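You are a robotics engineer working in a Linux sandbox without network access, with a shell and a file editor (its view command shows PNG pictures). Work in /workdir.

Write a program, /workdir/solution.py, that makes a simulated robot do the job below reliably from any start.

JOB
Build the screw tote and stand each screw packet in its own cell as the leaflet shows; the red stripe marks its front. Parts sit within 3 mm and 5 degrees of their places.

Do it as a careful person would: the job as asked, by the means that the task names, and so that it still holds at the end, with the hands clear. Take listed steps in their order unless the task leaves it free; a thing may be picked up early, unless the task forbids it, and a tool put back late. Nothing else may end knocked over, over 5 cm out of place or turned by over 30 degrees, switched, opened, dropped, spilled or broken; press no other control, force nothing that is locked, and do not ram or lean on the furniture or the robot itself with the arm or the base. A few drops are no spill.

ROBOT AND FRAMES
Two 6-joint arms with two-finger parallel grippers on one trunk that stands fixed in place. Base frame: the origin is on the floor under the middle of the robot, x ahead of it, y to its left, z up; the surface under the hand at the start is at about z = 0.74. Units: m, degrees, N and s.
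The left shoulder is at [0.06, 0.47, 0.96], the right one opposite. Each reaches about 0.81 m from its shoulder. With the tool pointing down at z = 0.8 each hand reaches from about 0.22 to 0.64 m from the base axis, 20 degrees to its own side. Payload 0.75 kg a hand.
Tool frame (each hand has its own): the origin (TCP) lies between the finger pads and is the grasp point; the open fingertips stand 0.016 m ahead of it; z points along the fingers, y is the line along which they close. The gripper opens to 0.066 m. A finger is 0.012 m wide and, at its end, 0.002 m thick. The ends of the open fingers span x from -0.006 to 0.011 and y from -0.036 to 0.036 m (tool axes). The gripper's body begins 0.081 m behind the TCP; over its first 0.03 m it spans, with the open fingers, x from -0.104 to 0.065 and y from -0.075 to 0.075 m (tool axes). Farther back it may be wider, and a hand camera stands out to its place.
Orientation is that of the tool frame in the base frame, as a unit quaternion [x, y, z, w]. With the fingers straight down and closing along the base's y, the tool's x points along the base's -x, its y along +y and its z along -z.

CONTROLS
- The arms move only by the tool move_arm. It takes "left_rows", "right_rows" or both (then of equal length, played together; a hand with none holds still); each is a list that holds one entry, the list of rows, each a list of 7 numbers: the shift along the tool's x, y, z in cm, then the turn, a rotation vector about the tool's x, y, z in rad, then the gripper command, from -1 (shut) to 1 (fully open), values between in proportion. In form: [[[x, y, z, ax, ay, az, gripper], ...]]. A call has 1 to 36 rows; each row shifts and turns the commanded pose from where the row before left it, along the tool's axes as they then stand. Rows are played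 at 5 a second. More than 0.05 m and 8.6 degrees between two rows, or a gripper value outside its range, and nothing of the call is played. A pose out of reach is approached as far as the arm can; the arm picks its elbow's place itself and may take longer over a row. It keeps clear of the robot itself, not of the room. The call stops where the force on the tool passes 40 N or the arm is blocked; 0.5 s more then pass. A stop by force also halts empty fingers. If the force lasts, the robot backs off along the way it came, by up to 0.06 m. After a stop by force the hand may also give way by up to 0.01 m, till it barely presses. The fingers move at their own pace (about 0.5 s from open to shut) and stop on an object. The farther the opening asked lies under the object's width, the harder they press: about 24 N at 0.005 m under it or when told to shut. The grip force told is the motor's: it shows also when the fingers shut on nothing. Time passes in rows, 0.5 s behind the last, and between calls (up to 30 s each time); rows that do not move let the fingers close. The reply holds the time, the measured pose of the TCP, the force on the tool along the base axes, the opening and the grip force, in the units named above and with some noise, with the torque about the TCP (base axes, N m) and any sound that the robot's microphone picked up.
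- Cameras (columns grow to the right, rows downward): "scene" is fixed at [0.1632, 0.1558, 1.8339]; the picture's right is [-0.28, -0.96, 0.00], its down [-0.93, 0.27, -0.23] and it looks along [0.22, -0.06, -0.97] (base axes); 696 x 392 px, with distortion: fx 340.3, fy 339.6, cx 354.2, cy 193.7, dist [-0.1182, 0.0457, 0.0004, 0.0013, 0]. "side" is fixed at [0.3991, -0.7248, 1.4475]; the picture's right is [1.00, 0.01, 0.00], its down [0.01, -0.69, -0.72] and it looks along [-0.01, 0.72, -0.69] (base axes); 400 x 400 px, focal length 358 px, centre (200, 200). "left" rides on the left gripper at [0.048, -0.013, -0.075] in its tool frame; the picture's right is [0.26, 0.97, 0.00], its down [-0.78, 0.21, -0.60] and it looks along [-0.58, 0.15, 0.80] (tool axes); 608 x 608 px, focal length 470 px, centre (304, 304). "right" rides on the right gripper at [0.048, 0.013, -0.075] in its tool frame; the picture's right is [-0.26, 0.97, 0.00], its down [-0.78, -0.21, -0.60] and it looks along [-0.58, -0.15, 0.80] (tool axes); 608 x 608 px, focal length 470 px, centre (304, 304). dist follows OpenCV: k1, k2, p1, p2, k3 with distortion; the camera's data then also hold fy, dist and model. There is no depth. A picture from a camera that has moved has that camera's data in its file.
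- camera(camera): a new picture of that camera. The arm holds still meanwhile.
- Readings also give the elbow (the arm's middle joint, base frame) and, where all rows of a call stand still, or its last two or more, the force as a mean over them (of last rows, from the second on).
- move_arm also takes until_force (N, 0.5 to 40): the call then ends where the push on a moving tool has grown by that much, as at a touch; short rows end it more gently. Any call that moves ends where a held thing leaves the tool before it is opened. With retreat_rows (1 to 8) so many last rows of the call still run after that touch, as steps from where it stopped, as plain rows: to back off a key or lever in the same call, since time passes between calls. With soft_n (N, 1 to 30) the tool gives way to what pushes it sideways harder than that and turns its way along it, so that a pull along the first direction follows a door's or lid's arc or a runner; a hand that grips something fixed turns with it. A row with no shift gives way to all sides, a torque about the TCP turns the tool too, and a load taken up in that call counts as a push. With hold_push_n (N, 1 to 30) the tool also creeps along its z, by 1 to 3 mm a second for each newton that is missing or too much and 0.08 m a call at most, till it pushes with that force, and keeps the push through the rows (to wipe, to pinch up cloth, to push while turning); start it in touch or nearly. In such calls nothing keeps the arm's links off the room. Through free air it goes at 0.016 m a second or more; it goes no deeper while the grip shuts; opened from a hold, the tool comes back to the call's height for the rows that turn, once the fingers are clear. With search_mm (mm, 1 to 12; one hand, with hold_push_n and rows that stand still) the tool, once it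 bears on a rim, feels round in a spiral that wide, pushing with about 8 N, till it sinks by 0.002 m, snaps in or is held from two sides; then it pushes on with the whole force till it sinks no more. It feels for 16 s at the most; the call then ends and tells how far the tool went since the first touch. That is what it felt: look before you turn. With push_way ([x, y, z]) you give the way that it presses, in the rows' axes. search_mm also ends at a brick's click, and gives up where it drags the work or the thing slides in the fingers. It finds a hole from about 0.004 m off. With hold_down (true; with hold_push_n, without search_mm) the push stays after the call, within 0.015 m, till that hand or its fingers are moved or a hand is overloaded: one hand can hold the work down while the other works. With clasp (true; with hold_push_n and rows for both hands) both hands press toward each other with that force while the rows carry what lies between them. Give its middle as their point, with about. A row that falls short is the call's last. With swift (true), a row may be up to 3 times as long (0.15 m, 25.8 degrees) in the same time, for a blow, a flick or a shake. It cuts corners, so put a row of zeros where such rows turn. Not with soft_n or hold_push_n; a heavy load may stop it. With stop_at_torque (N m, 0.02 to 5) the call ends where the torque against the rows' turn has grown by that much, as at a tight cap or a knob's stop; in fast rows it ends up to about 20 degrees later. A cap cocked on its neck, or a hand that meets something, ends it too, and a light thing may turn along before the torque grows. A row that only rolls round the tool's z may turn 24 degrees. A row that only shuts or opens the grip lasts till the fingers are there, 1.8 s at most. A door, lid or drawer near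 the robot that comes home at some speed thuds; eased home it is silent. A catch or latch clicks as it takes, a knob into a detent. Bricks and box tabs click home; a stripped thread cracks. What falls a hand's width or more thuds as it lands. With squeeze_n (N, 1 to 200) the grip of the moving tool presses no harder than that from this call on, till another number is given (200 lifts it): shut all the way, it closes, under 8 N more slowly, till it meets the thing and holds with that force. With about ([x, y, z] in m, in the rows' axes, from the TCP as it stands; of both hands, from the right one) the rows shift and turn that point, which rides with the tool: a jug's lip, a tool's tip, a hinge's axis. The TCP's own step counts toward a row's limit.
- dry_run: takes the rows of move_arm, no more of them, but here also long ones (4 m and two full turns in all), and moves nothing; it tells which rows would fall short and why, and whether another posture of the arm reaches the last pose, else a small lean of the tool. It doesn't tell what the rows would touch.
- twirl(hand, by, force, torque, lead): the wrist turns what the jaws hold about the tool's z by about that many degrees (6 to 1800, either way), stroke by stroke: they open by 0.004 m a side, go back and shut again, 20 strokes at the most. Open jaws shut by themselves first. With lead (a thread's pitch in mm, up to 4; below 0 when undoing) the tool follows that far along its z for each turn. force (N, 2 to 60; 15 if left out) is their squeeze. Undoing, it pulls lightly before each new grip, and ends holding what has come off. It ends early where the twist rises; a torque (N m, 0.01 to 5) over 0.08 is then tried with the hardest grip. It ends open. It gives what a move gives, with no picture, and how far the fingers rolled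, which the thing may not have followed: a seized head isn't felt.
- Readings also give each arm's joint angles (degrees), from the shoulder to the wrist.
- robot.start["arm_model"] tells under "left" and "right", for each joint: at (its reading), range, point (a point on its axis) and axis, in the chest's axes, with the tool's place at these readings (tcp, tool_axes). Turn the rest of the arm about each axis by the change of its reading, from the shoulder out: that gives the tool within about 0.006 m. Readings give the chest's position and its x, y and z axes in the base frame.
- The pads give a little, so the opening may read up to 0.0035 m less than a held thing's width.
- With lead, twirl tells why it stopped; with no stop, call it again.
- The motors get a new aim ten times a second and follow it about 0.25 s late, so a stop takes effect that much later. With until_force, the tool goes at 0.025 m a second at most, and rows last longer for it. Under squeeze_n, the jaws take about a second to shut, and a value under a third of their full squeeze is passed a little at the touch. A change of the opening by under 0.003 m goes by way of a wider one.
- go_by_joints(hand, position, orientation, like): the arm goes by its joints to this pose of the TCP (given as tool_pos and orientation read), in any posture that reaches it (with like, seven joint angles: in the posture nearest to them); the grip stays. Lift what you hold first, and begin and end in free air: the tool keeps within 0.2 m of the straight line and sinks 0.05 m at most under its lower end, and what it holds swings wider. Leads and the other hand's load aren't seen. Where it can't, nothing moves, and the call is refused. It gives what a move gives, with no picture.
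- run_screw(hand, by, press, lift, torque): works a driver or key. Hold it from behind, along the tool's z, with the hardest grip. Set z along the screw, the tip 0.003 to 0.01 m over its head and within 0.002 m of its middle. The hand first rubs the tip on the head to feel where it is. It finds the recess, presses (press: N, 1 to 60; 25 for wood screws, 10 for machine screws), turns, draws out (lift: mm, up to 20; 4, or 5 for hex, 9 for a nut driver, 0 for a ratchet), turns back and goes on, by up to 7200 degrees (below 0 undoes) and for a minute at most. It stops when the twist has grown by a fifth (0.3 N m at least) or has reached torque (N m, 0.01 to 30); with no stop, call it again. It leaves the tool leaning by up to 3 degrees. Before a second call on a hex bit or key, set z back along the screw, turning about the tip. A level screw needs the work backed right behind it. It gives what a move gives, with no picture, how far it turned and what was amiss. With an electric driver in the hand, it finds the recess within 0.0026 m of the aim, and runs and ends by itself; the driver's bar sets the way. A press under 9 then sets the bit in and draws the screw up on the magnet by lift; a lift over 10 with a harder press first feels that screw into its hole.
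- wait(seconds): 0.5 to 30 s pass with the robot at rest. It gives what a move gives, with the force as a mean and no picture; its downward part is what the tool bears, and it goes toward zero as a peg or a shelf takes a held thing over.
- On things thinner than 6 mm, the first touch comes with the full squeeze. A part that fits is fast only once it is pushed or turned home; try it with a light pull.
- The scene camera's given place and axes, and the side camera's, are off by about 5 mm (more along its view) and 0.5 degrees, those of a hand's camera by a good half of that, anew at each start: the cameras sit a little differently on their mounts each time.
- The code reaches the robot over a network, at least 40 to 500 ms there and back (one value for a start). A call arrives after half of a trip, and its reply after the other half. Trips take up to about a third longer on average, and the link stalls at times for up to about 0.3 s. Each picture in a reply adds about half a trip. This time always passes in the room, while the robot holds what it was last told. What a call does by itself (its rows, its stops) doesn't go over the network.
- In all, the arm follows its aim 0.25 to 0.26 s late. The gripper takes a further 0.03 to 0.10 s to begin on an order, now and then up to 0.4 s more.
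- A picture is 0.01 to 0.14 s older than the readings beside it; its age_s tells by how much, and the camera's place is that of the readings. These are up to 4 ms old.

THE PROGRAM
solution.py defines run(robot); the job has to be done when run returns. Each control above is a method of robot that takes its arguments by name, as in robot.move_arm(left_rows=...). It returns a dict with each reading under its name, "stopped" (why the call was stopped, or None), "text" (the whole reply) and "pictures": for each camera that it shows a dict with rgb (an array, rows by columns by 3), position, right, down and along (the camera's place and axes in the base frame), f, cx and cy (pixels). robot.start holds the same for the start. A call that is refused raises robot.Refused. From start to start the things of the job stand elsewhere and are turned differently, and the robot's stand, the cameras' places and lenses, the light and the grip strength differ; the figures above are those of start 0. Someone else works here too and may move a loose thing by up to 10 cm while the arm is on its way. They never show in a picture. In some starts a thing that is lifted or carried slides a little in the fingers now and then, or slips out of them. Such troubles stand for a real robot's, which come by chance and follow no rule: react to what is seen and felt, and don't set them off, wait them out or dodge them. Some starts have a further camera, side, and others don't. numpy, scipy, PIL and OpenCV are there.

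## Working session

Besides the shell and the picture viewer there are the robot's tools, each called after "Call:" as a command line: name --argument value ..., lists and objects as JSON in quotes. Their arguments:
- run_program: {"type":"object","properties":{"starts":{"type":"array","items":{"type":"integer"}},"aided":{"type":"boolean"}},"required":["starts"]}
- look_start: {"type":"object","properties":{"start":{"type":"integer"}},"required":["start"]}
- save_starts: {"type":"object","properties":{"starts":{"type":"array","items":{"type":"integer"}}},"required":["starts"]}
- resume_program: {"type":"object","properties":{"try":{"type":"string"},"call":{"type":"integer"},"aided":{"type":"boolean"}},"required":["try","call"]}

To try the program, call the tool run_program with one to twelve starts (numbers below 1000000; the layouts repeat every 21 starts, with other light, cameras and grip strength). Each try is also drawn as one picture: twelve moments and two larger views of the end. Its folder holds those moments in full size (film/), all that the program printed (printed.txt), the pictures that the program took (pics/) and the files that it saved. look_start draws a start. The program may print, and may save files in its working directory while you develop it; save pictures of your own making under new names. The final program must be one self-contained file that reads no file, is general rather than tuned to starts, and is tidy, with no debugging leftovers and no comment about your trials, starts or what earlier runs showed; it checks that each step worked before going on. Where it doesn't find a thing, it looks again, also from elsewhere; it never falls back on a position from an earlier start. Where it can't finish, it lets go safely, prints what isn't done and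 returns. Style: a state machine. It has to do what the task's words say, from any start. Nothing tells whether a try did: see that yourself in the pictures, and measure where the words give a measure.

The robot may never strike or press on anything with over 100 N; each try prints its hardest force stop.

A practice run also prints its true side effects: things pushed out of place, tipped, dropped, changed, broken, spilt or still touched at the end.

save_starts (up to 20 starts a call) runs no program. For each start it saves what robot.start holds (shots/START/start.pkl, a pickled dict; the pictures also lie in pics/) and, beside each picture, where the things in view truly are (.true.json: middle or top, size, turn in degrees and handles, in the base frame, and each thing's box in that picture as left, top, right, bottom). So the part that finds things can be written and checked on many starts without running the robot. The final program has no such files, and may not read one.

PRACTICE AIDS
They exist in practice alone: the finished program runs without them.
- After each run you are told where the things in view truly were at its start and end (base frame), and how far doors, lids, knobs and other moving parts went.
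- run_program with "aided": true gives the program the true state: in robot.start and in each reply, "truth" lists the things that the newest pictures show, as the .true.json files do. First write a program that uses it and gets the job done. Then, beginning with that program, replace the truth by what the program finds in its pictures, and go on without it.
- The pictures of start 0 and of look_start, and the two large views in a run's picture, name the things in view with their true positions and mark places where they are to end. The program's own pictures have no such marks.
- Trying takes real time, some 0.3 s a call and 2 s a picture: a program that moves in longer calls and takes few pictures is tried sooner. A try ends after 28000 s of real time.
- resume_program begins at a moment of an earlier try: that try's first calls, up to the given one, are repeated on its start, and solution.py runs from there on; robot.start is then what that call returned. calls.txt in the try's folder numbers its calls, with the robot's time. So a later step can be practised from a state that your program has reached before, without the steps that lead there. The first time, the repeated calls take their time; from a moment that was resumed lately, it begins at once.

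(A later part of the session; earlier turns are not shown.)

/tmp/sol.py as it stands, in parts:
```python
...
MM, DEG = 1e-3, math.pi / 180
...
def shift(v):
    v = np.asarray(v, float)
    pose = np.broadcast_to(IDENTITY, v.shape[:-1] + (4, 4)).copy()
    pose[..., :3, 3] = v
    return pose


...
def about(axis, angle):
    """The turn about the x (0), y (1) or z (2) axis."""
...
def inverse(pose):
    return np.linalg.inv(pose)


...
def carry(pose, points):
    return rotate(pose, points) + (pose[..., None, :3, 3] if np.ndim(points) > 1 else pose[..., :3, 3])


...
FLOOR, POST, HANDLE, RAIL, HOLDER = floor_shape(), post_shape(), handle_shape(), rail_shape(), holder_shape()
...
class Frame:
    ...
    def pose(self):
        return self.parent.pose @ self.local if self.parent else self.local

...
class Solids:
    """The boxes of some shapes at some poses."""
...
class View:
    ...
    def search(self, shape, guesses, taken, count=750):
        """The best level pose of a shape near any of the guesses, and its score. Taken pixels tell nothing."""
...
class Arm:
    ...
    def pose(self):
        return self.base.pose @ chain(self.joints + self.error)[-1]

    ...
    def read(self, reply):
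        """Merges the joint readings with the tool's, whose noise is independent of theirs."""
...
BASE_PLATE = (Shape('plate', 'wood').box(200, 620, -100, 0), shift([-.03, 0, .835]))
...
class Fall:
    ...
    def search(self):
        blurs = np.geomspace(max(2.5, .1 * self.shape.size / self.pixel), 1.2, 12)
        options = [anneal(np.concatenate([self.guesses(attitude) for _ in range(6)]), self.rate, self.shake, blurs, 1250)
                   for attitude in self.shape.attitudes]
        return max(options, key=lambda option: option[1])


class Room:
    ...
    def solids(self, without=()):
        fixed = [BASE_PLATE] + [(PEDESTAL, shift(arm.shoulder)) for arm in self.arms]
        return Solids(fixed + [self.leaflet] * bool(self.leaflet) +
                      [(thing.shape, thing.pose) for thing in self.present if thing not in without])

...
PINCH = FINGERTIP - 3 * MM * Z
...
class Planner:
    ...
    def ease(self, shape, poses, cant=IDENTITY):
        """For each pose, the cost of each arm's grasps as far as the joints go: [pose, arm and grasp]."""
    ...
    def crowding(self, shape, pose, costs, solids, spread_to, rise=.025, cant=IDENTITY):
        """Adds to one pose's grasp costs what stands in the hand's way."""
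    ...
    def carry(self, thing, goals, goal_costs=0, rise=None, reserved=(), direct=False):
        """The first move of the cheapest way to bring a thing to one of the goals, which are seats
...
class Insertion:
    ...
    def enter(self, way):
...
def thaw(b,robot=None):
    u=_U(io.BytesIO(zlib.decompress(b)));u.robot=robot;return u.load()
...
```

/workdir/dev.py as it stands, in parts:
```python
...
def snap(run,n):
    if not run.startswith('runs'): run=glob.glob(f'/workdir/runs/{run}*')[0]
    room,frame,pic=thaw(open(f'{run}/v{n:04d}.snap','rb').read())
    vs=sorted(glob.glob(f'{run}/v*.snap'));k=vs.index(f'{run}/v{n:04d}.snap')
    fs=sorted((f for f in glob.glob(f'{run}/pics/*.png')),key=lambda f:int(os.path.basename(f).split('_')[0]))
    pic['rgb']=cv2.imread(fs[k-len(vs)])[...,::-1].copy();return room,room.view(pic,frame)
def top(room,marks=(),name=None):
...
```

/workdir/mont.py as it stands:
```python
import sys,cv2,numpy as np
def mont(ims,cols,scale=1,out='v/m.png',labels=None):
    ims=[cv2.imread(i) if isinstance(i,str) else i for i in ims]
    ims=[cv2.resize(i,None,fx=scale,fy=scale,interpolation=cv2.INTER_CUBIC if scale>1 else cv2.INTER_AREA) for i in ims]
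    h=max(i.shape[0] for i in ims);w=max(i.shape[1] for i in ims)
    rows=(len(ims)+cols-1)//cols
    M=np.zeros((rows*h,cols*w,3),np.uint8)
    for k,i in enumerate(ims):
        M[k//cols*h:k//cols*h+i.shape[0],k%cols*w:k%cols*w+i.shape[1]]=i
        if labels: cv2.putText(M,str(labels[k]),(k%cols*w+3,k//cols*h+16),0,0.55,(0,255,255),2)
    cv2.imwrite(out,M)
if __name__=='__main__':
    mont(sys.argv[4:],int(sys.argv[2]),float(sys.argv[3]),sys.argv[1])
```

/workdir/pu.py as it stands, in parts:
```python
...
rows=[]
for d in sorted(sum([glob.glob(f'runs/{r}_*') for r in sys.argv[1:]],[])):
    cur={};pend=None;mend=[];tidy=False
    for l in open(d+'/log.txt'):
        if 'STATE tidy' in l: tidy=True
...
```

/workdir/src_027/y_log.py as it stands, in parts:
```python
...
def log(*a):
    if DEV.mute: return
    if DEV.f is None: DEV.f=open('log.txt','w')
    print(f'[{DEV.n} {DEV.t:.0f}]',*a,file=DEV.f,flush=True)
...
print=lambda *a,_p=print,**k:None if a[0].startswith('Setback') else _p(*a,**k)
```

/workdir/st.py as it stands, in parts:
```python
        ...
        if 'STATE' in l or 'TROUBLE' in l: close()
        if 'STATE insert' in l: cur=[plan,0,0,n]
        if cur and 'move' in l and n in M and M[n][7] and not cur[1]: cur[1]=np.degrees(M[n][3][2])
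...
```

View /workdir/v/m.png

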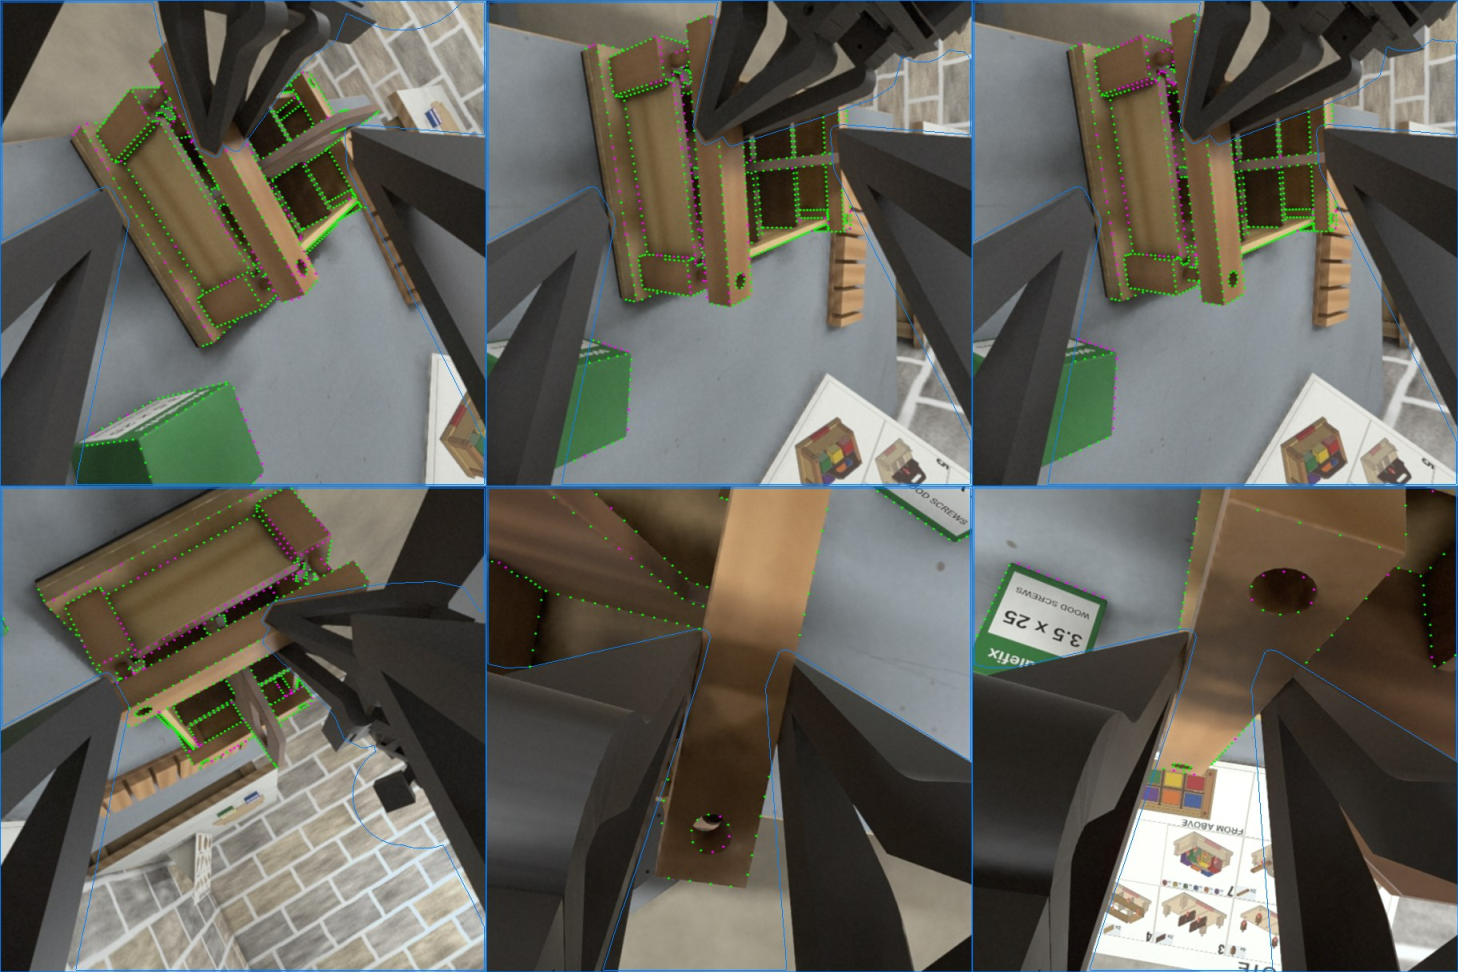

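```bash
cd /workdir && for s in 55 56 57 58 59 60 61 62 63 64 65 66; do echo "== $s"; W=135 ./lg 028_start$s 0 2000 'DROP|LOCATE|TROUBLE|END|CRASH' | grep -v injected | sed -E "s/ \['.*//; s/TROUBLE/T/" | awk '{k=$0; sub(/^\[[0-9]+ [0-9]+\] /,"",k); if(k!=p)print; p=k}' | head -22; done; W=150 ./lg 027_start100042 0 2000 'LOCATE|TROUBLE'| sed -E "s/ \['.*//; s/TROUBLE/T/"
```

```text
== 55
[74 148] DROP post 0 24 40
[86 168] LOCATE post True 0.64 [363 99 868.] -> [353 57 751.] [0 -1 -0.] [0.97, 0.94, 0.94]
[121 242] DROP red packet 10 14 86
[127 264] T no hand finds a place to look from
[137 284] LOCATE red packet False 0.20 [511 -580 799.] -> [511 -580 799.] [-0 0 1.] [0.09, 0.24, 0.29]
[137 284] T the red packet is not where it was seen
[149 316] LOCATE red packet True 0.70 [393 -440 773.] -> [394 -438 773.] [-0 0 1.] [1.0, 1.0, 0.98]
[218 456] DROP post 7 39 30
[231 477] LOCATE post True 0.75 [549 -176 815.] -> [507 -143 751.] [-0 1 -0.] [0.83, 0.93, 0.98]
[239 501] T the post has moved
[248 518] LOCATE post True 0.61 [507 -143 751.] -> [537 -233 751.] [0 1 -0.] [0.94, 0.96, 0.85]
[312 656] DROP post 0 25 26
[324 677] LOCATE post True 0.76 [631 -82 809.] -> [637 -69 751.] [-0 1 -0.] [0.89, 0.91, 0.95]
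[465 960] DROP divider 1 42 66
[477 982] LOCATE divider True 0.64 [475 327 880.] -> [523 316 786.] [-0 0.55 0.83] [0.84, 0.87, 0.99]
[520 1064] DROP divider 14 15 36
[532 1090] LOCATE divider True 0.34 [358 -22 799.] -> [349 0 763.] [-0.01 0.99 -0.1 ] [0.74, 0.73, 0.74]
[542 1113] T no way is found to seat the divider
[551 1113] END
== 56
[96 207] DROP post 1 13 65
[108 230] LOCATE post True 0.55 [361 211 858.] -> [388 96 751.] [0 1 0.] [0.95, 0.93, 0.87]
[130 281] T the fingers do not get around the post
[142 303] LOCATE post True 0.56 [388 96 751.] -> [388 96 751.] [-0 1 0.] [0.98, 0.89, 0.87]
[290 598] DROP post 16 38 48
[303 624] LOCATE post True 0.69 [485 144 829.] -> [494 148 779.] [0 0 1.] [1.0, 0.86, 0.97]
[346 715] DROP post 6 10 47
[359 745] LOCATE post True 0.44 [414 -87 815.] -> [426 -164 751.] [-0 -1 0.] [0.73, 0.85, 0.72]
[362 754] T the post is not where it was seen
[378 791] LOCATE post True 0.55 [426 -164 751.] -> [426 -164 751.] [-0 -1 0.] [0.68, 0.73, 0.96]
[592 1228] DROP long wall 0 13 45
[604 1249] LOCATE long wall True 0.68 [410 271 836.] -> [388 308 770.] [-0 0 -1.] [1.0, 0.97, 0.95]
[686 1423] DROP short wall 10 18 95
[698 1446] LOCATE short wall True 0.78 [400 -23 879.] -> [496 -43 743.] [0 -1 0.] [0.86, 0.97, 0.94]
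[785 1621] DROP handle 2 15 52
[797 1644] LOCATE handle True 0.52 [536 210 874.] -> [515 291 766.] [0 1 -0.] [0.87, 0.86, 0.97]
[812 1679] T the left arm stopped: stopped in row 12 (left hand): the held thing left the tool; the commanded pose is now the mea
[824 1700] LOCATE handle True 0.64 [449 164 857.] -> [483 222 757.] [0.15 -0.99 -0.07] [0.99, 0.78, 0.94]
[897 1848] DROP rail 0 32 38
[909 1869] LOCATE rail True 0.78 [367 -499 832.] -> [360 -506 748.] [-0 0 -1.] [0.62, 0.99, 0.99]
[948 1952] DROP rail 8 15 91
[960 1977] LOCATE rail True 0.66 [389 202 859.] -> [417 286 771.] [0 -0.02 -1 ] [0.94, 1.0, 1.0]
== 57
[79 162] DROP post 2 20 68
[91 182] LOCATE post True 0.51 [374 -24 862.] -> [362 8 779.] [0 -0 1.] [1.0, 0.98, 0.39]
[125 247] DROP post 26 29 64
[137 272] LOCATE post True 0.70 [469 -321 803.] -> [469 -401 751.] [0 1 0.] [0.9, 0.99, 0.97]
[208 403] T the fingers do not get around the floor
[293 553] DROP post 6 12 52
[306 574] LOCATE post True 0.59 [438 136 839.] -> [486 124 751.] [-0 -1 0.] [0.88, 0.93, 0.96]
[425 800] DROP divider 0 17 47
[437 820] LOCATE divider True 0.50 [571 393 881.] -> [563 391 786.] [0.21 0.02 0.98] [0.43, 0.84, 0.86]
[512 958] DROP long wall 25 27 93
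[524 984] LOCATE long wall True 0.59 [300 14 839.] -> [299 14 780.] [-0 0.01 -1 ] [0.99, 0.99, 0.99]
[558 1046] DROP short wall 3 14 73
[570 1068] LOCATE short wall True 0.83 [462 285 842.] -> [486 315 755.] [0.22 0.97 0.07] [1.0, 0.99, 1.0]
[652 1216] DROP long wall 1 27 73
[664 1240] LOCATE long wall True 0.66 [423 402 854.] -> [371 441 743.] [0 1 0.] [0.91, 0.99, 0.89]
[915 1695] DROP orange packet 0 33 34
[927 1718] LOCATE orange packet True 0.69 [313 -236 854.] -> [347 -205 773.] [-0 -0 1.] [1.0, 0.86, 1.0]
[941 1751] T the right arm stopped: stopped in row 11 (right hand): the held thing left the tool; the commanded pose is now the m
[953 1773] LOCATE orange packet True 0.77 [302 -235 887.] -> [290 -280 773.] [-0 -0 1.] [1.0, 0.87, 0.98]
[1171 2136] DROP purple packet 2 13 101
[1183 2158] LOCATE purple packet True 0.68 [365 -153 912.] -> [352 -202 773.] [0 -0 -1.] [0.72, 1.0, 0.87]
[1260 2302] END
== 58
[107 202] DROP rail 17 20 64
[119 226] LOCATE rail True 0.65 [581 -350 771.] -> [543 -352 748.] [-0 -0 -1.] [0.98, 0.98, 0.98]
[128 245] DROP rail 1 19 64
[140 266] LOCATE rail True 0.78 [293 -64 874.] -> [287 -58 748.] [0 -0 1.] [1.0, 0.84, 0.98]
[208 390] DROP post 1 11 29
[220 409] LOCATE post True 0.71 [288 172 816.] -> [291 193 779.] [-0 0 1.] [0.97, 0.97, 0.91]
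[367 671] DROP divider 4 15 74
[379 688] LOCATE divider True 0.83 [483 125 846.] -> [522 164 743.] [-0 1 0.] [0.97, 0.86, 1.0]
[510 934] DROP short wall 6 14 70
[522 955] LOCATE short wall True 0.80 [423 9 847.] -> [480 66 743.] [-0 1 -0.] [1.0, 0.98, 1.0]
[595 1092] DROP long wall 0 14 43
[607 1111] LOCATE long wall True 0.72 [373 336 857.] -> [382 343 765.] [-0.01 -1 -0.01] [1.0, 0.9, 0.95]
[966 1729] DROP purple packet 0 15 37
[978 1749] LOCATE purple packet True 0.78 [317 -168 866.] -> [309 -182 773.] [-0 -0 1.] [0.94, 0.9, 0.89]
[1037 1854] DROP blue packet 9 24 74
[1050 1874] LOCATE blue packet True 0.58 [435 51 862.] -> [501 38 766.] [-1 0 -0.] [0.98, 1.0, 1.0]
[1077 1922] DROP blue packet 1 14 52
[1089 1938] LOCATE blue packet True 0.66 [443 87 874.] -> [482 53 766.] [1 0 0.] [0.98, 1.0, 0.95]
[1193 2118] DROP green packet 2 30 43
[1205 2139] LOCATE green packet True 0.69 [400 -291 824.] -> [407 -307 773.] [-0 -0 1.] [0.92, 0.9, 0.89]
[1329 2356] END
== 59
[21 54] T the left camera does not find the floor of the tote
[84 186] DROP post 11 12 25
[96 206] LOCATE post True 0.68 [419 -369 806.] -> [430 -438 751.] [1 -0 0.] [0.81, 0.9, 0.81]
[111 244] DROP rail 8 18 106
[123 267] LOCATE rail True 0.77 [415 335 849.] -> [396 269 800.] [-0 -0 1.] [0.95, 0.99, 1.0]
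[164 351] T no hand can draw the floor of the tote near
[172 351] END
== 60
[98 201] DROP post 0 10 38
[110 221] LOCATE post True 0.43 [471 -88 869.] -> [423 -145 753.] [0.98 0.17 0.02] [0.8, 0.66, 0.54]
[114 236] T the post is not where it was seen
[130 276] LOCATE post True 0.43 [425 -145 751.] -> [422 -145 753.] [-0.35 0.94 0.03] [0.67, 0.57, 0.63]
[148 313] LOCATE post True 0.44 [424 -146 751.] -> [421 -145 752.] [0.94 0.33 0.04] [0.73, 0.48, 0.63]
[163 346] LOCATE post True 0.48 [424 -145 751.] -> [424 -146 751.] [0 1 0.] [0.97, 0.9, 1.0]
[260 549] T the right arm stopped: stopped in row 9 (right hand): the held thing left the tool; the commanded pose is now the mea
[272 569] LOCATE holder True 0.51 [516 -41 861.] -> [452 71 750.] [-0 0 1.] [0.9, 1.0, 0.95]
[305 632] T the fingers do not get around the floor
[481 953] DROP divider 1 44 72
[493 975] LOCATE divider True 0.68 [561 397 899.] -> [536 399 783.] [-0 -0.7 0.71] [0.94, 0.88, 1.0]
[494 975] T no way is found to seat the divider
[503 975] END
== 61
[98 189] T the blue packet has moved
[163 298] DROP post 3 22 31
[177 324] LOCATE post True 0.71 [358 182 817.] -> [369 196 779.] [-0 -0 1.] [0.94, 0.99, 0.95]
[323 580] DROP divider 1 43 72
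[335 602] LOCATE divider True 0.48 [469 337 859.] -> [543 378 800.] [0.11 0.14 -0.98] [0.89, 0.81, 0.27]
[336 602] T no way is found to seat the divider
[345 602] END
== 62
[79 180] DROP post 17 18 25
[91 207] LOCATE post True 0.51 [311 -280 804.] -> [296 -392 751.] [-0 -1 0.] [0.82, 0.78, 0.94]
[126 286] DROP rail 14 16 38
[138 311] LOCATE rail True 0.85 [359 610 772.] -> [359 608 748.] [0 0 1.] [0.94, 0.98, 0.99]
[265 592] DROP post 18 25 54
[277 618] LOCATE post True 0.56 [421 148 839.] -> [388 204 751.] [0 -1 -0.] [0.71, 0.93, 0.78]
[469 1007] DROP divider 0 18 37
[481 1029] LOCATE divider True 0.49 [555 378 813.] -> [572 454 780.] [-0 -0.75 0.66] [0.98, 0.96, 0.91]
[482 1029] T no way is found to seat the divider
[491 1029] END
== 63
[79 151] DROP post 4 13 27
[91 173] LOCATE post True 0.72 [382 -196 806.] -> [401 -210 751.] [1 -0 0.] [0.86, 0.94, 0.92]
[103 197] DROP rail 18 19 25
[115 220] LOCATE rail True 0.86 [380 489 772.] -> [383 486 748.] [0 0 1.] [1.0, 1.0, 1.0]
[243 460] DROP post 2 13 34
[255 478] LOCATE post True 0.72 [434 -148 819.] -> [442 -175 779.] [-0 -0 1.] [1.0, 1.0, 0.99]
[299 560] DROP post 17 20 65
[312 590] LOCATE post True 0.49 [404 129 811.] -> [403 78 770.] [-1 -0.05 0.01] [0.71, 0.89, 0.69]
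[339 645] DROP post 4 11 52
[352 668] LOCATE post True 0.63 [343 178 806.] -> [384 165 762.] [0.11 -0.92 0.38] [0.88, 0.97, 0.94]
[432 830] DROP divider 7 46 74
[444 852] LOCATE divider False 0.37 [492 301 844.] -> [492 301 844.] [0 -0.01 1 ] [0.12, 0.09, 0.28]
[444 852] T the divider is not where it was seen
[465 901] LOCATE divider False 0.21 [713 -79 766.] -> [713 -79 766.] [0 -0 1.] [0.35, 0.17, 0.15]
[483 936] LOCATE divider True 0.69 [516 382 774.] -> [499 303 780.] [0.38 0.66 0.64] [0.87, 0.93, 0.94]
[494 956] T the fingers have not got the divider
[506 976] LOCATE divider True 0.72 [499 303 779.] -> [501 292 776.] [-0.32 -0.72 0.61] [0.96, 0.98, 0.99]
[549 1059] DROP divider 14 16 48
[601 1148] DROP long wall 1 33 70
[613 1170] LOCATE long wall True 0.66 [376 290 853.] -> [345 278 743.] [0 -1 0.] [0.95, 0.91, 1.0]
[714 1359] DROP short wall 10 44 58
[726 1382] LOCATE short wall True 0.70 [429 274 827.] -> [436 290 785.] [0 0 1.] [0.97, 0.97, 0.95]
== 64
[72 159] DROP post 0 44 32
[84 180] LOCATE post True 0.52 [364 132 811.] -> [354 126 779.] [-0 0 -1.] [0.73, 0.82, 0.78]
[117 240] DROP rail 0 51 39
[132 266] LOCATE rail True 0.79 [310 -74 859.] -> [305 -80 748.] [0 0 1.] [1.0, 1.0, 0.98]
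[238 458] DROP post 9 16 53
[251 481] LOCATE post True 0.67 [304 -100 838.] -> [338 -145 751.] [-0 1 -0.] [0.95, 0.92, 0.99]
[366 694] T no way is found to seat the post
[376 694] END
== 65
[93 176] DROP post 4 25 54
[105 198] LOCATE post True 0.53 [371 -220 847.] -> [324 -146 751.] [0 -1 0.] [0.94, 0.83, 0.92]
[162 308] T the left arm stopped: stopped in row 12 (left hand): the held thing left the tool; the commanded pose is now the meas
[173 323] LOCATE rail True 0.66 [443 269 855.] -> [434 171 801.] [0 0.01 1 ] [0.97, 0.93, 0.98]
[223 407] T the fingers do not get around the floor
[416 726] DROP divider 1 45 64
[428 745] LOCATE divider True 0.61 [461 263 877.] -> [515 242 789.] [-0 -0 1.] [0.97, 0.93, 0.9]
[470 830] DROP divider 1 43 73
[482 853] LOCATE divider True 0.42 [573 228 902.] -> [556 230 766.] [-0 1 -0.] [0.95, 0.86, 0.95]
[514 911] DROP divider 6 14 66
[527 933] LOCATE divider True 0.47 [331 -83 821.] -> [339 -51 761.] [-0 1 -0.01] [0.84, 0.85, 0.95]
[649 1146] DROP long wall 5 29 87
[661 1167] LOCATE long wall True 0.67 [433 160 860.] -> [380 129 743.] [0 1 -0.] [1.0, 0.98, 0.97]
[722 1280] DROP short wall 5 41 70
[735 1302] LOCATE short wall True 0.73 [446 197 835.] -> [451 208 785.] [0 -0.01 1 ] [1.0, 0.95, 0.89]
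[789 1411] T the short wall has moved
[790 1414] DROP short wall 18 19 25
[802 1438] LOCATE short wall True 0.85 [508 528 783.] -> [505 528 762.] [0 0 -1.] [0.98, 0.87, 1.0]
[943 1683] DROP rail 7 27 53
[955 1703] LOCATE rail True 0.79 [482 309 812.] -> [486 345 748.] [-0 0 -1.] [1.0, 1.0, 1.0]
[1080 1918] DROP blue packet 14 16 38
[1092 1942] LOCATE blue packet True 0.65 [531 99 796.] -> [521 96 773.] [0 0 -1.] [0.97, 0.97, 0.92]
== 66
[73 155] DROP rail 13 14 25
[85 177] LOCATE rail True 0.64 [492 -332 774.] -> [493 -332 748.] [0 -0 -1.] [1.0, 0.8, 0.36]
[301 593] DROP divider 0 42 46
[313 615] LOCATE divider True 0.55 [572 391 865.] -> [570 393 788.] [-0.1 0 1 ] [0.93, 0.85, 0.39]
[327 643] T the fingers have not got the divider
[339 666] LOCATE divider False 0.50 [569 396 788.] -> [569 396 788.] [-0.11 0 0.99] [0.77, 0.6, 0.46]
[339 666] T the divider is not where it was seen
[354 707] LOCATE divider True 0.60 [572 394 774.] -> [571 393 774.] [-0.01 0.01 1 ] [0.96, 0.96, 0.94]
[393 782] DROP divider 0 16 47
[405 808] LOCATE divider True 0.46 [608 365 832.] -> [629 390 780.] [-0 0.75 0.66] [1.0, 0.66, 0.91]
[406 808] T no way is found to seat the divider
[415 808] END
[101 200] T the blue packet has moved
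[147 283] T the floor has moved
[165 313] T the left arm stopped: stopped in row 10 (left hand): the held thing left the tool; the commanded pose is now the measured one
[615 1117] T the left arm stopped: stopped in row 1 (left hand): the held thing left the tool; the commanded pose is now the measured one
[626 1135] LOCATE rail True 0.85 [411 510 773.] -> [411 512 748.] [-0 0 1.] [1.0, 1.0, 1.0]
[797 1434] T the right arm stopped: stopped in row 7 (right hand): the held thing left the tool; the commanded pose is now the measured one
[808 1450] LOCATE red packet True 0.80 [494 -348 798.] -> [499 -346 773.] [-0 -0 1.] [1.0, 1.0, 0.9]
```

```bash
cd /workdir && W=200 ./lg 027_start100026 766 806 'move|ERR'; W=190 ./lg 027_start100026 0 760 'PLAN (red|floor)|TROUBLE|LOCATE'; cd runs/027_start100026; python3 ../../mont.py ../../v/m.png 3 0.8 o0777.jpg o0823.jpg o0886.jpg
```

```text
[766 1586] ERR red packet True [0.34 -0.54 76.29 -0.61 -0.13 0.2 ] sd [0.25 0.36 0.24 0.2 0.23 0.34]
[767 1588] move left rows2 to [386.6 99 894.5] err [0 -1.4 -4.2] dq [0.01 0.81 -0.63 -0.54 0.29 0.25] w 0.0511
[768 1590] move left rows1 to [387.3 99.7 893.4] err [0.7 -0.8 -2.2] dq [0.12 0.5 -0.48 -0.48 0.18 0.5 ] w 0.0511
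[769 1591] move left rows1 to [387.3 100.6 894 ] err [0.7 0.2 -1.6] dq [0.09 0.23 -0.04 0.04 -0.13 0.02] w 0.0511
[770 1593] move left rows1 to [386.9 100.8 894.5] err [0.4 0.3 -1.2] dq [0.02 0.16 -0 0.12 -0.01 -0.1 ] w 0.0511
[771 1596] move left rows7 to [385.9 99.9 881 ] err [-0.7 -0.5 -3.7] dq [-0.18 0.55 -0.14 0.19 0.13 -0.16] w 0.0511
[772 1596] ERR red packet True [-0.63 -0.57 50.27 -0.13 0.49 -0.13] sd [0.23 0.34 0.2 0.2 0.22 0.29]
[773 1598] move left rows5 to [385.5 101.4 866 ] err [-1.1 1.1 -3 ] dq [0.01 0.23 0.15 -0.28 0.01 0.12] w 0.0511
[774 1601] move left rows5 to [384.3 101.2 850.1] err [-2.4 0.9 -3.9] dq [-0.19 0.32 0.24 -0.03 0.06 -0.14] w 0.0511
[775 1603] move left rows5 to [385.8 101.5 837.6] err [-0.9 1.2 -0.6] dq [0.04 -0.08 0.19 -0.29 0.05 0.59] w 0.0511
[776 1605] move left rows4 to [386.3 98.7 830.9] err [-0.3 -1.6 3.1] dq [-0.1 -0.41 0.08 0.06 -0.18 0.46] w 0.0511
[777 1605] ERR red packet True [2.07 0.21 0.12 0.12 -0.06 -0.84] sd [0.26 0.28 0.16 0.2 0.24 0.26]
[778 1608] move left rows4 to [386 101.3 834.8] err [-0.6 0.1 1.2] dq [-0.06 -0.2 0.08 -0.07 0.11 -0.4 ] w 0.0511
[779 1609] move left rows1 to [386.4 100 832.2] err [-0.2 -1.2 -1.5] dq [-0.07 0.34 -0.32 -0.19 0.08 0.07] w 0.0511
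[780 1611] move left rows1 to [386.5 100.3 834.2] err [-0.1 -0.9 0.5] dq [-0.1 -0.01 -0.05 0.19 -0.04 -0.32] w 0.0511
[781 1612] move left rows3 to [386.3 99.4 830.2] err [-0.3 -1.9 2.5] dq [-0.17 -0.2 -0.19 -0.02 0.14 0.73] w 0.0511
[782 1612] ERR red packet True [2.08 0.14 -0.39 0.11 0.16 -0.59] sd [0.25 0.27 0.16 0.2 0.23 0.27]
[783 1616] move left rows4 to [384.6 103.2 834.2] err [-1.9 1.1 0.7] dq [-0.14 -0.26 0.22 -0.25 0.34 -0 ] w 0.0511
[784 1617] move left rows1 to [385.4 100.6 832.9] err [-1.1 -1.5 -0.5] dq [-0.14 0.13 -0.2 -0.37 0.04 0.27] w 0.0511
[785 1618] move left rows1 to [385.5 102.2 834.1] err [-1 0 0.7] dq [-0.09 -0.24 0.29 0.11 -0.17 0.08] w 0.0511
[786 1620] move left rows3 to [388.2 99.7 829.9] err [1.7 -2.4 2.4] dq [-0.08 0.02 -0.45 0.39 0.11 -0.07] w 0.0511
[787 1620] ERR red packet True [3.03 2.87 -0.44 0.44 -0.25 -0.29] sd [0.25 0.29 0.16 0.22 0.23 0.27]
[788 1623] move left rows4 to [384.8 104.4 834 ] err [-1.1 1.7 0.6] dq [-0.02 -0.35 0.51 0.15 -0.09 -0.26] w 0.0511
[789 1624] move left rows1 to [386.7 102.2 835.7] err [0.7 -0.5 2.2] dq [-0.01 -0.13 -0.24 -0.04 0.3 -0.16] w 0.0511
[790 1626] move left rows1 to [384.5 102.4 833.4] err [-1.5 -0.3 -0.1] dq [-0.1 -0.09 0.08 -0.35 -0.01 0.52] w 0.0511
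[791 1627] move left rows1 to [386.5 102.5 834.2] err [0.5 -0.3 0.7] dq [-0.02 -0 -0.11 0.16 0.12 -0.16] w 0.0511
[792 1629] move left rows3 to [386.6 101 832 ] err [0.6 -1.7 4.6] dq [-0.11 -0.49 0.01 0.41 -0.04 0.69] w 0.0511
[793 1632] move left rows5 to [387.7 103.1 829.8] err [1.2 0.6 2.3] dq [0.12 -0.36 0.23 0.37 -0.17 0.09] w 0.0511
[794 1632] ERR red packet False [-0.56 2.21 -0.73 0.23 -0.08 -0.43] sd [0.28 0.32 0.22 0.21 0.23 0.26]
[795 1634] move left rows4 to [385.5 102.9 834.7] err [-0.4 0.1 1.2] dq [0 -0.21 0.05 -0.24 0.07 -0.12] w 0.0511
[796 1636] move left rows1 to [386.1 102.3 834.4] err [0.2 -0.5 0.9] dq [-0.02 -0.12 0.05 0.16 -0.13 0.08] w 0.0511
[797 1637] move left rows1 to [386 102.9 834.1] err [0 0.2 0.6] dq [0.03 -0.1 0.06 -0.03 -0.01 0.28] w 0.0511
[798 1639] move left rows3 to [385.7 100.5 831 ] err [-0.3 -2.2 3.4] dq [-0.28 -0.41 0.19 0.83 -0.28 0.13] w 0.0511
[799 1639] ERR red packet True [1.8 1.18 0.57 1.13 0.02 -1.09] sd [0.28 0.3 0.18 0.21 0.26 0.32]
[800 1643] move left rows5 to [386.1 103.9 835.2] err [-0.2 1.1 1.8] dq [0.04 -0.39 0.32 0.06 -0.02 -0.12] w 0.0511
[801 1644] move left rows1 to [385.1 103.3 834 ] err [-1.2 0.5 0.6] dq [-0.06 -0.24 0.25 -0.14 -0.02 0.4 ] w 0.0511
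[802 1645] move left rows1 to [386.3 103.4 833.9] err [0.1 0.6 0.4] dq [-0.03 -0.09 0.12 0.27 0.08 -0.12] w 0.0511
[803 1647] move left rows3 to [386.4 100.9 831.7] err [0.1 -1.9 4.2] dq [-0.14 -0.5 0.06 0.33 -0.14 0.01] w 0.0511
[804 1647] ERR red packet True [2.12 1.02 1.11 0.42 -0.38 -0.53] sd [0.25 0.27 0.16 0.2 0.24 0.27]
[805 1653] move left rows18 to [387.4 102.3 899.4] err [0.7 1.2 -0.9] dq [0.23 0.05 0.02 -0.3 -0.03 -0.57] w 0.0511
[806 1661] move right rows23 to [179.3 61.9 935.9] err [-0.6 -0.6 0.7] dq [-0.02 -0.19 0.03 0.51 0.04 -0.59] w 0.0533
[731 1507] PLAN red packet right from [412 -181 773.] to [570 20 740.] lean 45 45 at [0 0 52.] w 0.042 final False [] 0.5s
[749 1550] PLAN red packet left from [569 20 773.] to [383 100 758.] lean 30 30 at [0 -10 61.] w 0.052000000000000005 final True [] 0.4s
```

View /workdir/v/m.png

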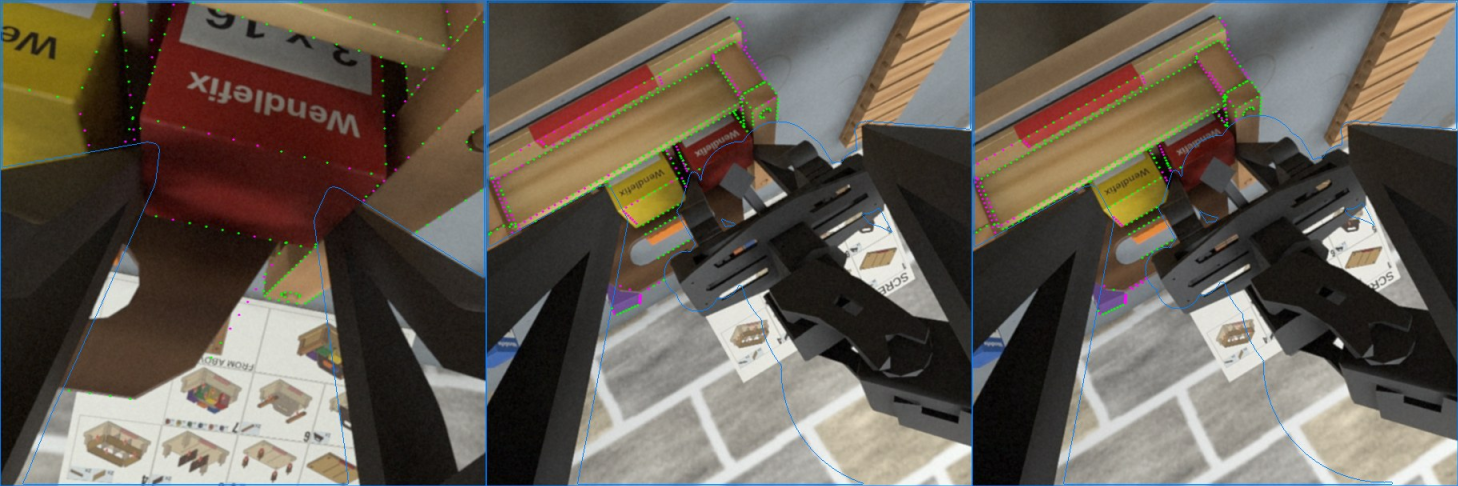

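```bash
cd /workdir && export OMP_NUM_THREADS=1 OPENBLAS_NUM_THREADS=1 && cat >> dev.py <<'E'
def job(run,n):
    """the last job snapshot at or before call n"""
    f=[f for f in sorted(glob.glob(f'/workdir/runs/{run}/s*.snap')) if int(os.path.basename(f)[1:5])<=n][-1];return thaw(open(f,'rb').read())
E
cat > t.py <<'E'
from dev import *
j=job('027_start100026',1018);print('pinch in packet',carry(inverse(j.thing.local),PINCH)/MM)
for n in (766,777,804):
    room,v=snap('027_start100026',n);t=room.arms[0].held;print(n,carry(inverse(t.local),PINCH)/MM,inverse(t.local)[:3,2])
j=job('028_start59',164);r=j.room;p=j.planner
a=top(r)
sol=r.solids(r.things)
for y in np.arange(-.1,.11,.04):
    print(round(y,2),[round(float(p.crowding(FLOOR,po,p.ease(FLOOR,po[None])[0],Solids([BASE_PLATE]),opening,0).min()),1) for x in np.arange(.54,.7,.02) for po in [shift([x,y,.758])@about(2,-math.pi/2)]])
j=job('028_start64',366);b=top(j.room)
print([(t.name,(t.middle/MM).round(),t.pose[2,:3],t.seat is not None,t.facing) for t in j.room.things if t.shape is POST])
cv2.imwrite('v/a.png',np.vstack([a,b]))
E
python3 t.py; W=190 ./lg 028_start64 250 370 'PLAN|TROUBLE|LOCATE'; W=190 ./lg 027_start100042 130 175 'PLAN|TROUBLE|LOCATE|sight|STATE'
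```

```text
pinch in packet [ 0.16  7.88 59.62]
766 [-0.02  8.53 59.79] [-0.    0.5  -0.87]
777 [ 0.1   7.84 59.66] [-0.    0.5  -0.87]
804 [ 0.03  8.18 59.36] [-0.01  0.49 -0.87]
-0.1 [0.4, 0.5, 0.5, 0.7, 1.0, 1.4, 1.8, 2.8]
-0.06 [0.5, 0.7, 1.0, 1.5, 1.6, 2.3, inf, inf]
-0.02 [1.2, 1.2, 2.0, 2.8, inf, inf, inf, inf]
0.02 [1.2, 1.8, 3.0, 3.5, inf, inf, inf, inf]
0.06 [0.9, 0.6, 1.2, 1.7, 1.8, 2.8, inf, inf]
0.1 [0.5, 0.4, 0.6, 0.8, 1.1, 1.7, 2.4, 3.2]
[('post', array([509., 281., 778.]), array([ 0.,  0., -1.]), False, array([ 2.67,  1.37, -0.9 ,  0.4 ])), ('post', array([283., -88., 783.]), array([ 0., -0.,  1.]), True, array([15.93,  5.03, -5.91,  4.99])), ('post', array([408., -86., 783.]), array([0., 0., 1.]), True, array([10.87,  6.61, -2.05,  2.21])), ('post', array([281., 126., 783.]), array([0., 0., 1.]), True, array([ 6.59,  0.36, -5.19,  1.04]))]
[251 481] LOCATE post True 0.67 [304 -100 838.] -> [338 -145 751.] [-0 1 -0.] [0.95, 0.92, 0.99]
[255 490] PLAN post right from [338 -145 751.] to [511 -192 751.] lean 15 15 at [0 0 30.] w 0.022 final False [] 0.9s
[273 527] PLAN post right from [491 -180 751.] to [406 -85 758.] lean 45 45 at [0 0 30.] w 0.022 final True [] 0.2s
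[294 568] PLAN post right from [577 -146 779.] to [281 -86 758.] lean 15 15 at [0 0 30.] w 0.022 final True [] 0.2s
[343 654] PLAN post left from [433 308 779.] to [278 128 758.] lean 0 0 at [0 0 30.] w 0.022 final True [] 0.4s
[366 694] TROUBLE no way is found to seat the post ['choose']
[367 694] TROUBLE no way is found to seat the post ['choose']
[368 694] TROUBLE no way is found to seat the post ['choose']
[369 694] TROUBLE no way is found to seat the post ['choose']
[370 694] TROUBLE no way is found to seat the post ['choose']
[134 257] STATE set_down holder
[142 274] STATE make_room holder
[147 283] sight@147 floor 0.19 [447.4 27.61 758 ]
[147 283] TROUBLE the floor has moved ['make_room', 'drag_floor', 'pick']
[147 283] STATE recover holder
[149 288] STATE take_stock holder
[152 292] sight@152 floor 0.48 [446.81 27.82 758 ]
[152 292] STATE take_stock holder
[152 292] STATE make_room holder
[165 313] TROUBLE the left arm stopped: stopped in row 10 (left hand): the held thing left the tool; the commanded pose is now the measured one ['make_room', 'drag_floor', 'glide', 'follow',
[165 313] STATE recover holder
[165 313] STATE take_stock holder
[170 319] STATE take_stock holder
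[170 319] STATE make_room holder
```

View /workdir/v/a.png

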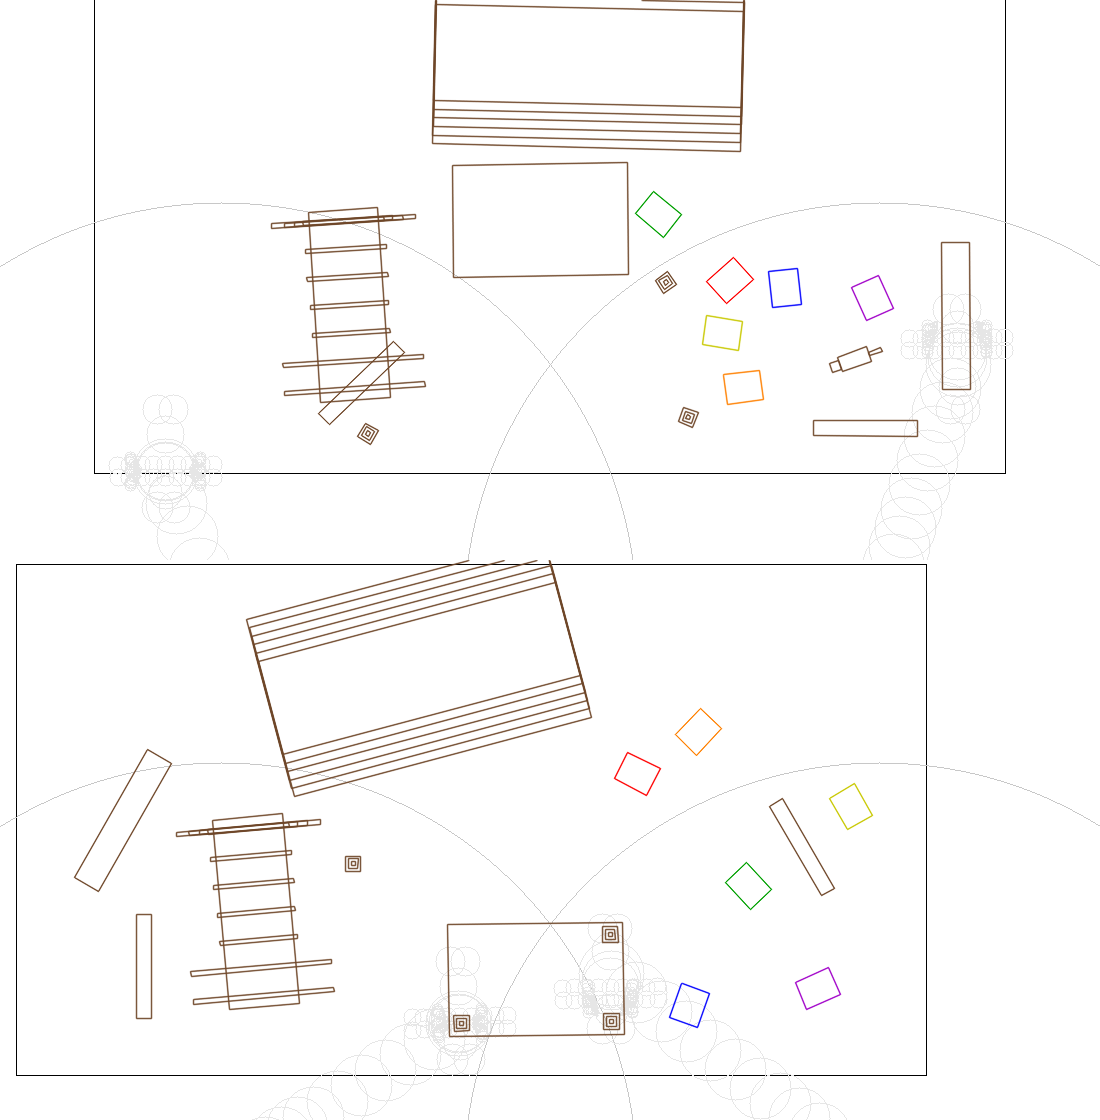

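```bash
cd /workdir && cat > ins.py <<'E'
"""ins.py RUN.. : success of enter() per kind"""
import sys,glob,re,collections,numpy as np
np.set_printoptions(precision=1,suppress=True,linewidth=200)
EN={'post':13.7,'divider':10,'short wall':44.3,'long wall':44.3,'rail':19,'handle':44,'packet':62}
H={'post':11,'divider':58,'short wall':55.5,'long wall':100.5,'rail':74,'handle':103,'packet':26}
S=collections.defaultdict(list);show=sys.argv[1]
for d in sorted(sum([glob.glob(f'runs/{r}_*') for r in sys.argv[2:]],[])):
    high=False;k=None
    for l in open(d+'/log.txt'):
        if 'PLAN' in l: plan=re.search(r'(left|right) .*lean \d+ (\d+) at (\[.*?\])',l).groups()
        if 'STATE insert' in l: k=re.search('insert (.*) real',l)[1];k='packet' if 'packet' in k else k;S[k].append([]);high=False
        m=re.search(r'ERR .* (True|False) \[(.*?)\]',l)
        if m:
            e=np.array(m[2].split(),float)
            if e[2]>EN[k]+4: high=True
            elif high:
                high=False;ok=e[2]+abs(np.radians(e[4]))*H[k]<EN[k]-3;S[k][-1].append(ok)
                if k==show and not ok: print(d[5:8],d[-4:],l.split()[0][1:],plan[0][0],plan[1],re.sub(r'[. ]+',' ',plan[2]),e)
for k,v in S.items(): print(k,dict(sorted(collections.Counter(len(x) for x in v).items())),'rate %.2f'%np.mean(sum(v,[])))
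E
python3 ins.py rail 025 026 027 028; grep -n -A3 "def may_lean" src/c_belief.py; grep -n -A12 "def distance" src/c_belief.py;  grep -n -A6 "def nearest" src/b_parts.py; grep -n -B1 -A3 "^class" src/a_base.py
```

```text
025 rt41 657 r 0 [20 0 8 ] [ 1.3  1.7 14.4 -0.5 -3.9  0.4]
025 rt41 668 r 0 [20 0 8 ] [ 0.2  1.7 15.1  0.6 -3.2  0.4]
025 rt42 595 l 15 [-20 0 8 ] [ 0.4 -2.4 14.2 -0.5  5.   0.2]
025 rt42 603 l 15 [-20 0 8 ] [ 0.8 -3.  15.5 -0.4  3.8  0.3]
025 rt42 611 l 15 [-20 0 8 ] [-0.2 -2.3 14.7  0.2  2.6  0.3]
025 rt44 604 r 0 [20 0 8 ] [ 0.4  2.3 17.   0.6  1.3  0. ]
025 rt45 572 r 0 [-20 0 8 ] [ 1.2  2.4 18.9  0.5  0.1 -0.1]
025 rt47 521 l 0 [20 0 8 ] [ 1.8 -3.4 18.3 -0.8 -0.3 -0.1]
025 rt48 585 l 0 [-20 0 8 ] [ 1.4 -3.3 17.1 -0.6  1.3  0.1]
025 rt48 595 l 0 [-20 0 8 ] [ 1.  -3.1 16.2 -0.5  2.3  0.3]
025 rt49 591 r 0 [-20 0 8 ] [ 0.5  2.6 14.1  0.3  4.5  0.2]
025 rt51 568 l 0 [20 0 8 ] [ 2.1 -2.8 18.3 -1.   0.2 -0.1]
026 0013 669 l 15 [20 0 8 ] [-0.  -0.9 16.  -0.3  2.   0.3]
026 0013 713 l 15 [-20 0 8 ] [-0.4 -0.2 14.7 -0.4  4.  -0.1]
026 0013 724 l 15 [-20 0 8 ] [-0.8  0.7 14.4 -2.3 -2.7  0.5]
026 0013 732 l 15 [-20 0 8 ] [ 1.3 -1.1 19.1 -2.9 -1.2  0.1]
026 0013 741 l 15 [-20 0 8 ] [-0.8 -0.5 15.8 -1.8 -2.2  0.6]
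026 0016 641 r 0 [-20 0 8 ] [-1.4  2.5 15.6  0.5  3.3  0.2]
026 0017 672 l 0 [20 0 8 ] [-0.2  2.9 16.6  0.5 -1.9  0.2]
026 0017 680 l 0 [20 0 8 ] [-0.6  1.5 15.6  0.3 -2.9 -0.3]
026 0018 683 l 15 [20 0 8 ] [ 0.4 -2.1 18.3 -0.8  0.3  0.1]
026 0020 631 l 0 [-20 0 8 ] [ 0.1 -1.5 14.4  0.1  3.6 -0. ]
026 0020 669 l 30 [-20 0 8 ] [-1.7  0.6 12.7  0.1  4.2  0.3]
026 0023 562 r 0 [-20 0 8 ] [-0.2  1.9 16.4  0.4  1.9 -0.5]
026 0023 597 l 15 [20 0 8 ] [-0.5 -1.1 15.4 -0.2  2.9 -0.1]
026 0023 606 l 15 [20 0 8 ] [ 0.  -2.7 18.6 -0.8 -0.1  0.1]
027 0024 572 r 0 [-20 0 8 ] [ 0.9  3.  14.8  0.4  3.7  0.1]
027 0024 580 r 0 [-20 0 8 ] [ 0.7  2.6 13.7  0.7  4.8 -0.2]
027 0026 584 l 0 [20 0 8 ] [ 1.9 -2.9 18.3 -0.9  0.3 -0.4]
027 0028 543 l 0 [20 0 8 ] [ 0.2 -3.1 18.2 -0.5  0.3 -0. ]
027 0028 551 l 0 [20 0 8 ] [ 0.7 -3.6 18.3 -0.7  0.3 -0.1]
027 0029 567 r 0 [20 0 8 ] [ 1.   0.8 14.6  0.3  4.  -0.4]
027 0030 737 l 0 [-20 0 8 ] [ 0.3 -3.2 18.1 -0.8  0.2 -0.1]
027 0030 745 l 0 [-20 0 8 ] [ 0.  -3.7 18.2 -0.5  0.3 -0.1]
027 0030 778 r 15 [-20 0 8 ] [ 0.6  3.3 17.   0.9  0.7  0.3]
027 0030 790 r 15 [-20 0 8 ] [-0.1  2.4 15.5  0.8  2.9 -0.1]
027 0031 686 l 30 [20 0 8 ] [ 0.7 -1.1 18.2 -0.8  1.  -0.1]
027 0031 697 l 30 [20 0 8 ] [-0.  -0.9 17.6 -0.4  3.4  0.1]
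027 0031 743 l 45 [-20 0 8 ] [ 0.6 -1.3 17.1 -0.4  1.6 -1.5]
027 0031 752 l 45 [-20 0 8 ] [ 0.6 -0.6 18.8 -0.6 -0.3  0. ]
027 0031 796 l 30 [20 0 8 ] [ 0.6 -0.3 17.8  0.3  1.7  0.4]
027 0031 808 l 30 [20 0 8 ] [ 0.3 -1.8 17.  -0.7  1.9 -0.1]
028 rt57 824 r 0 [20 0 8 ] [-0.1 -3.3 18.4 -0.8 -0.3 -0.3]
028 rt57 859 l 15 [-20 0 8 ] [-0.1  1.6 16.2  0.6 -2.2 -0.1]
028 rt63 897 l 0 [-20 0 8 ] [-0.3 -1.3 14.  -0.2  3.8  0.8]
028 rt63 907 l 0 [-20 0 8 ] [ 2.  -2.1 17.1 -0.6 -1.6  0.1]
028 rt63 943 l 30 [20 0 8 ] [-0.2 -0.3 16.  -0.1 -2.6  1.2]
028 rt63 954 l 30 [20 0 8 ] [ 0.  -0.2 16.6 -0.9  2.7  0.7]
028 rt63 1026 l 15 [45 0 8 ] [-0.1  1.5 16.6  0.5  2.  -0.2]
028 rt63 1039 l 15 [45 0 8 ] [-0.1  1.7 14.6  0.3  3.3 -0.1]
post {0: 11, 1: 150, 2: 11, 3: 19, 4: 2} rate 0.78
divider {0: 14, 1: 78, 2: 3} rate 0.99
long wall {0: 9, 1: 377, 2: 20, 4: 1} rate 0.95
short wall {0: 5, 1: 68, 2: 8, 3: 3} rate 0.84
handle {0: 1, 1: 36, 2: 2} rate 1.00
rail {0: 6, 1: 47, 2: 19, 3: 11, 4: 1, 5: 1} rate 0.61
packet {0: 23, 1: 203, 2: 7, 3: 2, 4: 1, 6: 1} rate 0.99
110:    def may_lean(self):
111-        return self.astray and len(self.shape.attitudes) > 1
112-
113-    @property
136:    def distance(self, points, limit=.08):
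137-        """From each point to the nearest box, up to a limit; below zero inside one."""
138-        flat = points.reshape(-1, 3)
139-        near = self.near(flat, limit)
140-        beyond = np.abs(carry(self.inward[near], flat)) - self.half[near, None]
141-        outside = np.maximum(beyond, 0)
142-        distance = np.sqrt(dot(outside, outside)) + np.minimum(beyond.max(-1), 0)
143-        return distance.min(0, initial=limit).reshape(points.shape[:-1])
144-
145-    def free_share(self, eye, points):
146-        """How much of the way from the eye to each point is free."""
147-        near = self.near(np.vstack([points, eye]), 0)
148-        start, half = carry(self.inward[near], eye)[:, None], self.half[near, None] - .3 * MM
114:    def nearest(self, pose, other):
115-        """Of the poses that look like this one, that which is turned least against the other."""
116-        return max(pose @ self.symmetries, key=lambda twin: np.sum(twin[:3, :3] * other[:3, :3]))
117-
118-    def shaken(self, poses, sizes):
119-        """The poses after random shifts and turns in the room's axes, each of which moves the shape by about its size."""
120-        steps = RANDOM.normal(size=(len(poses), 6)) * sizes
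25-
26:class Trouble(Exception):
27-    """A step did not work."""
28-
29-
30:class Missing(Trouble):
31-    """A thing is not where it was believed to be."""
32-
33-
```

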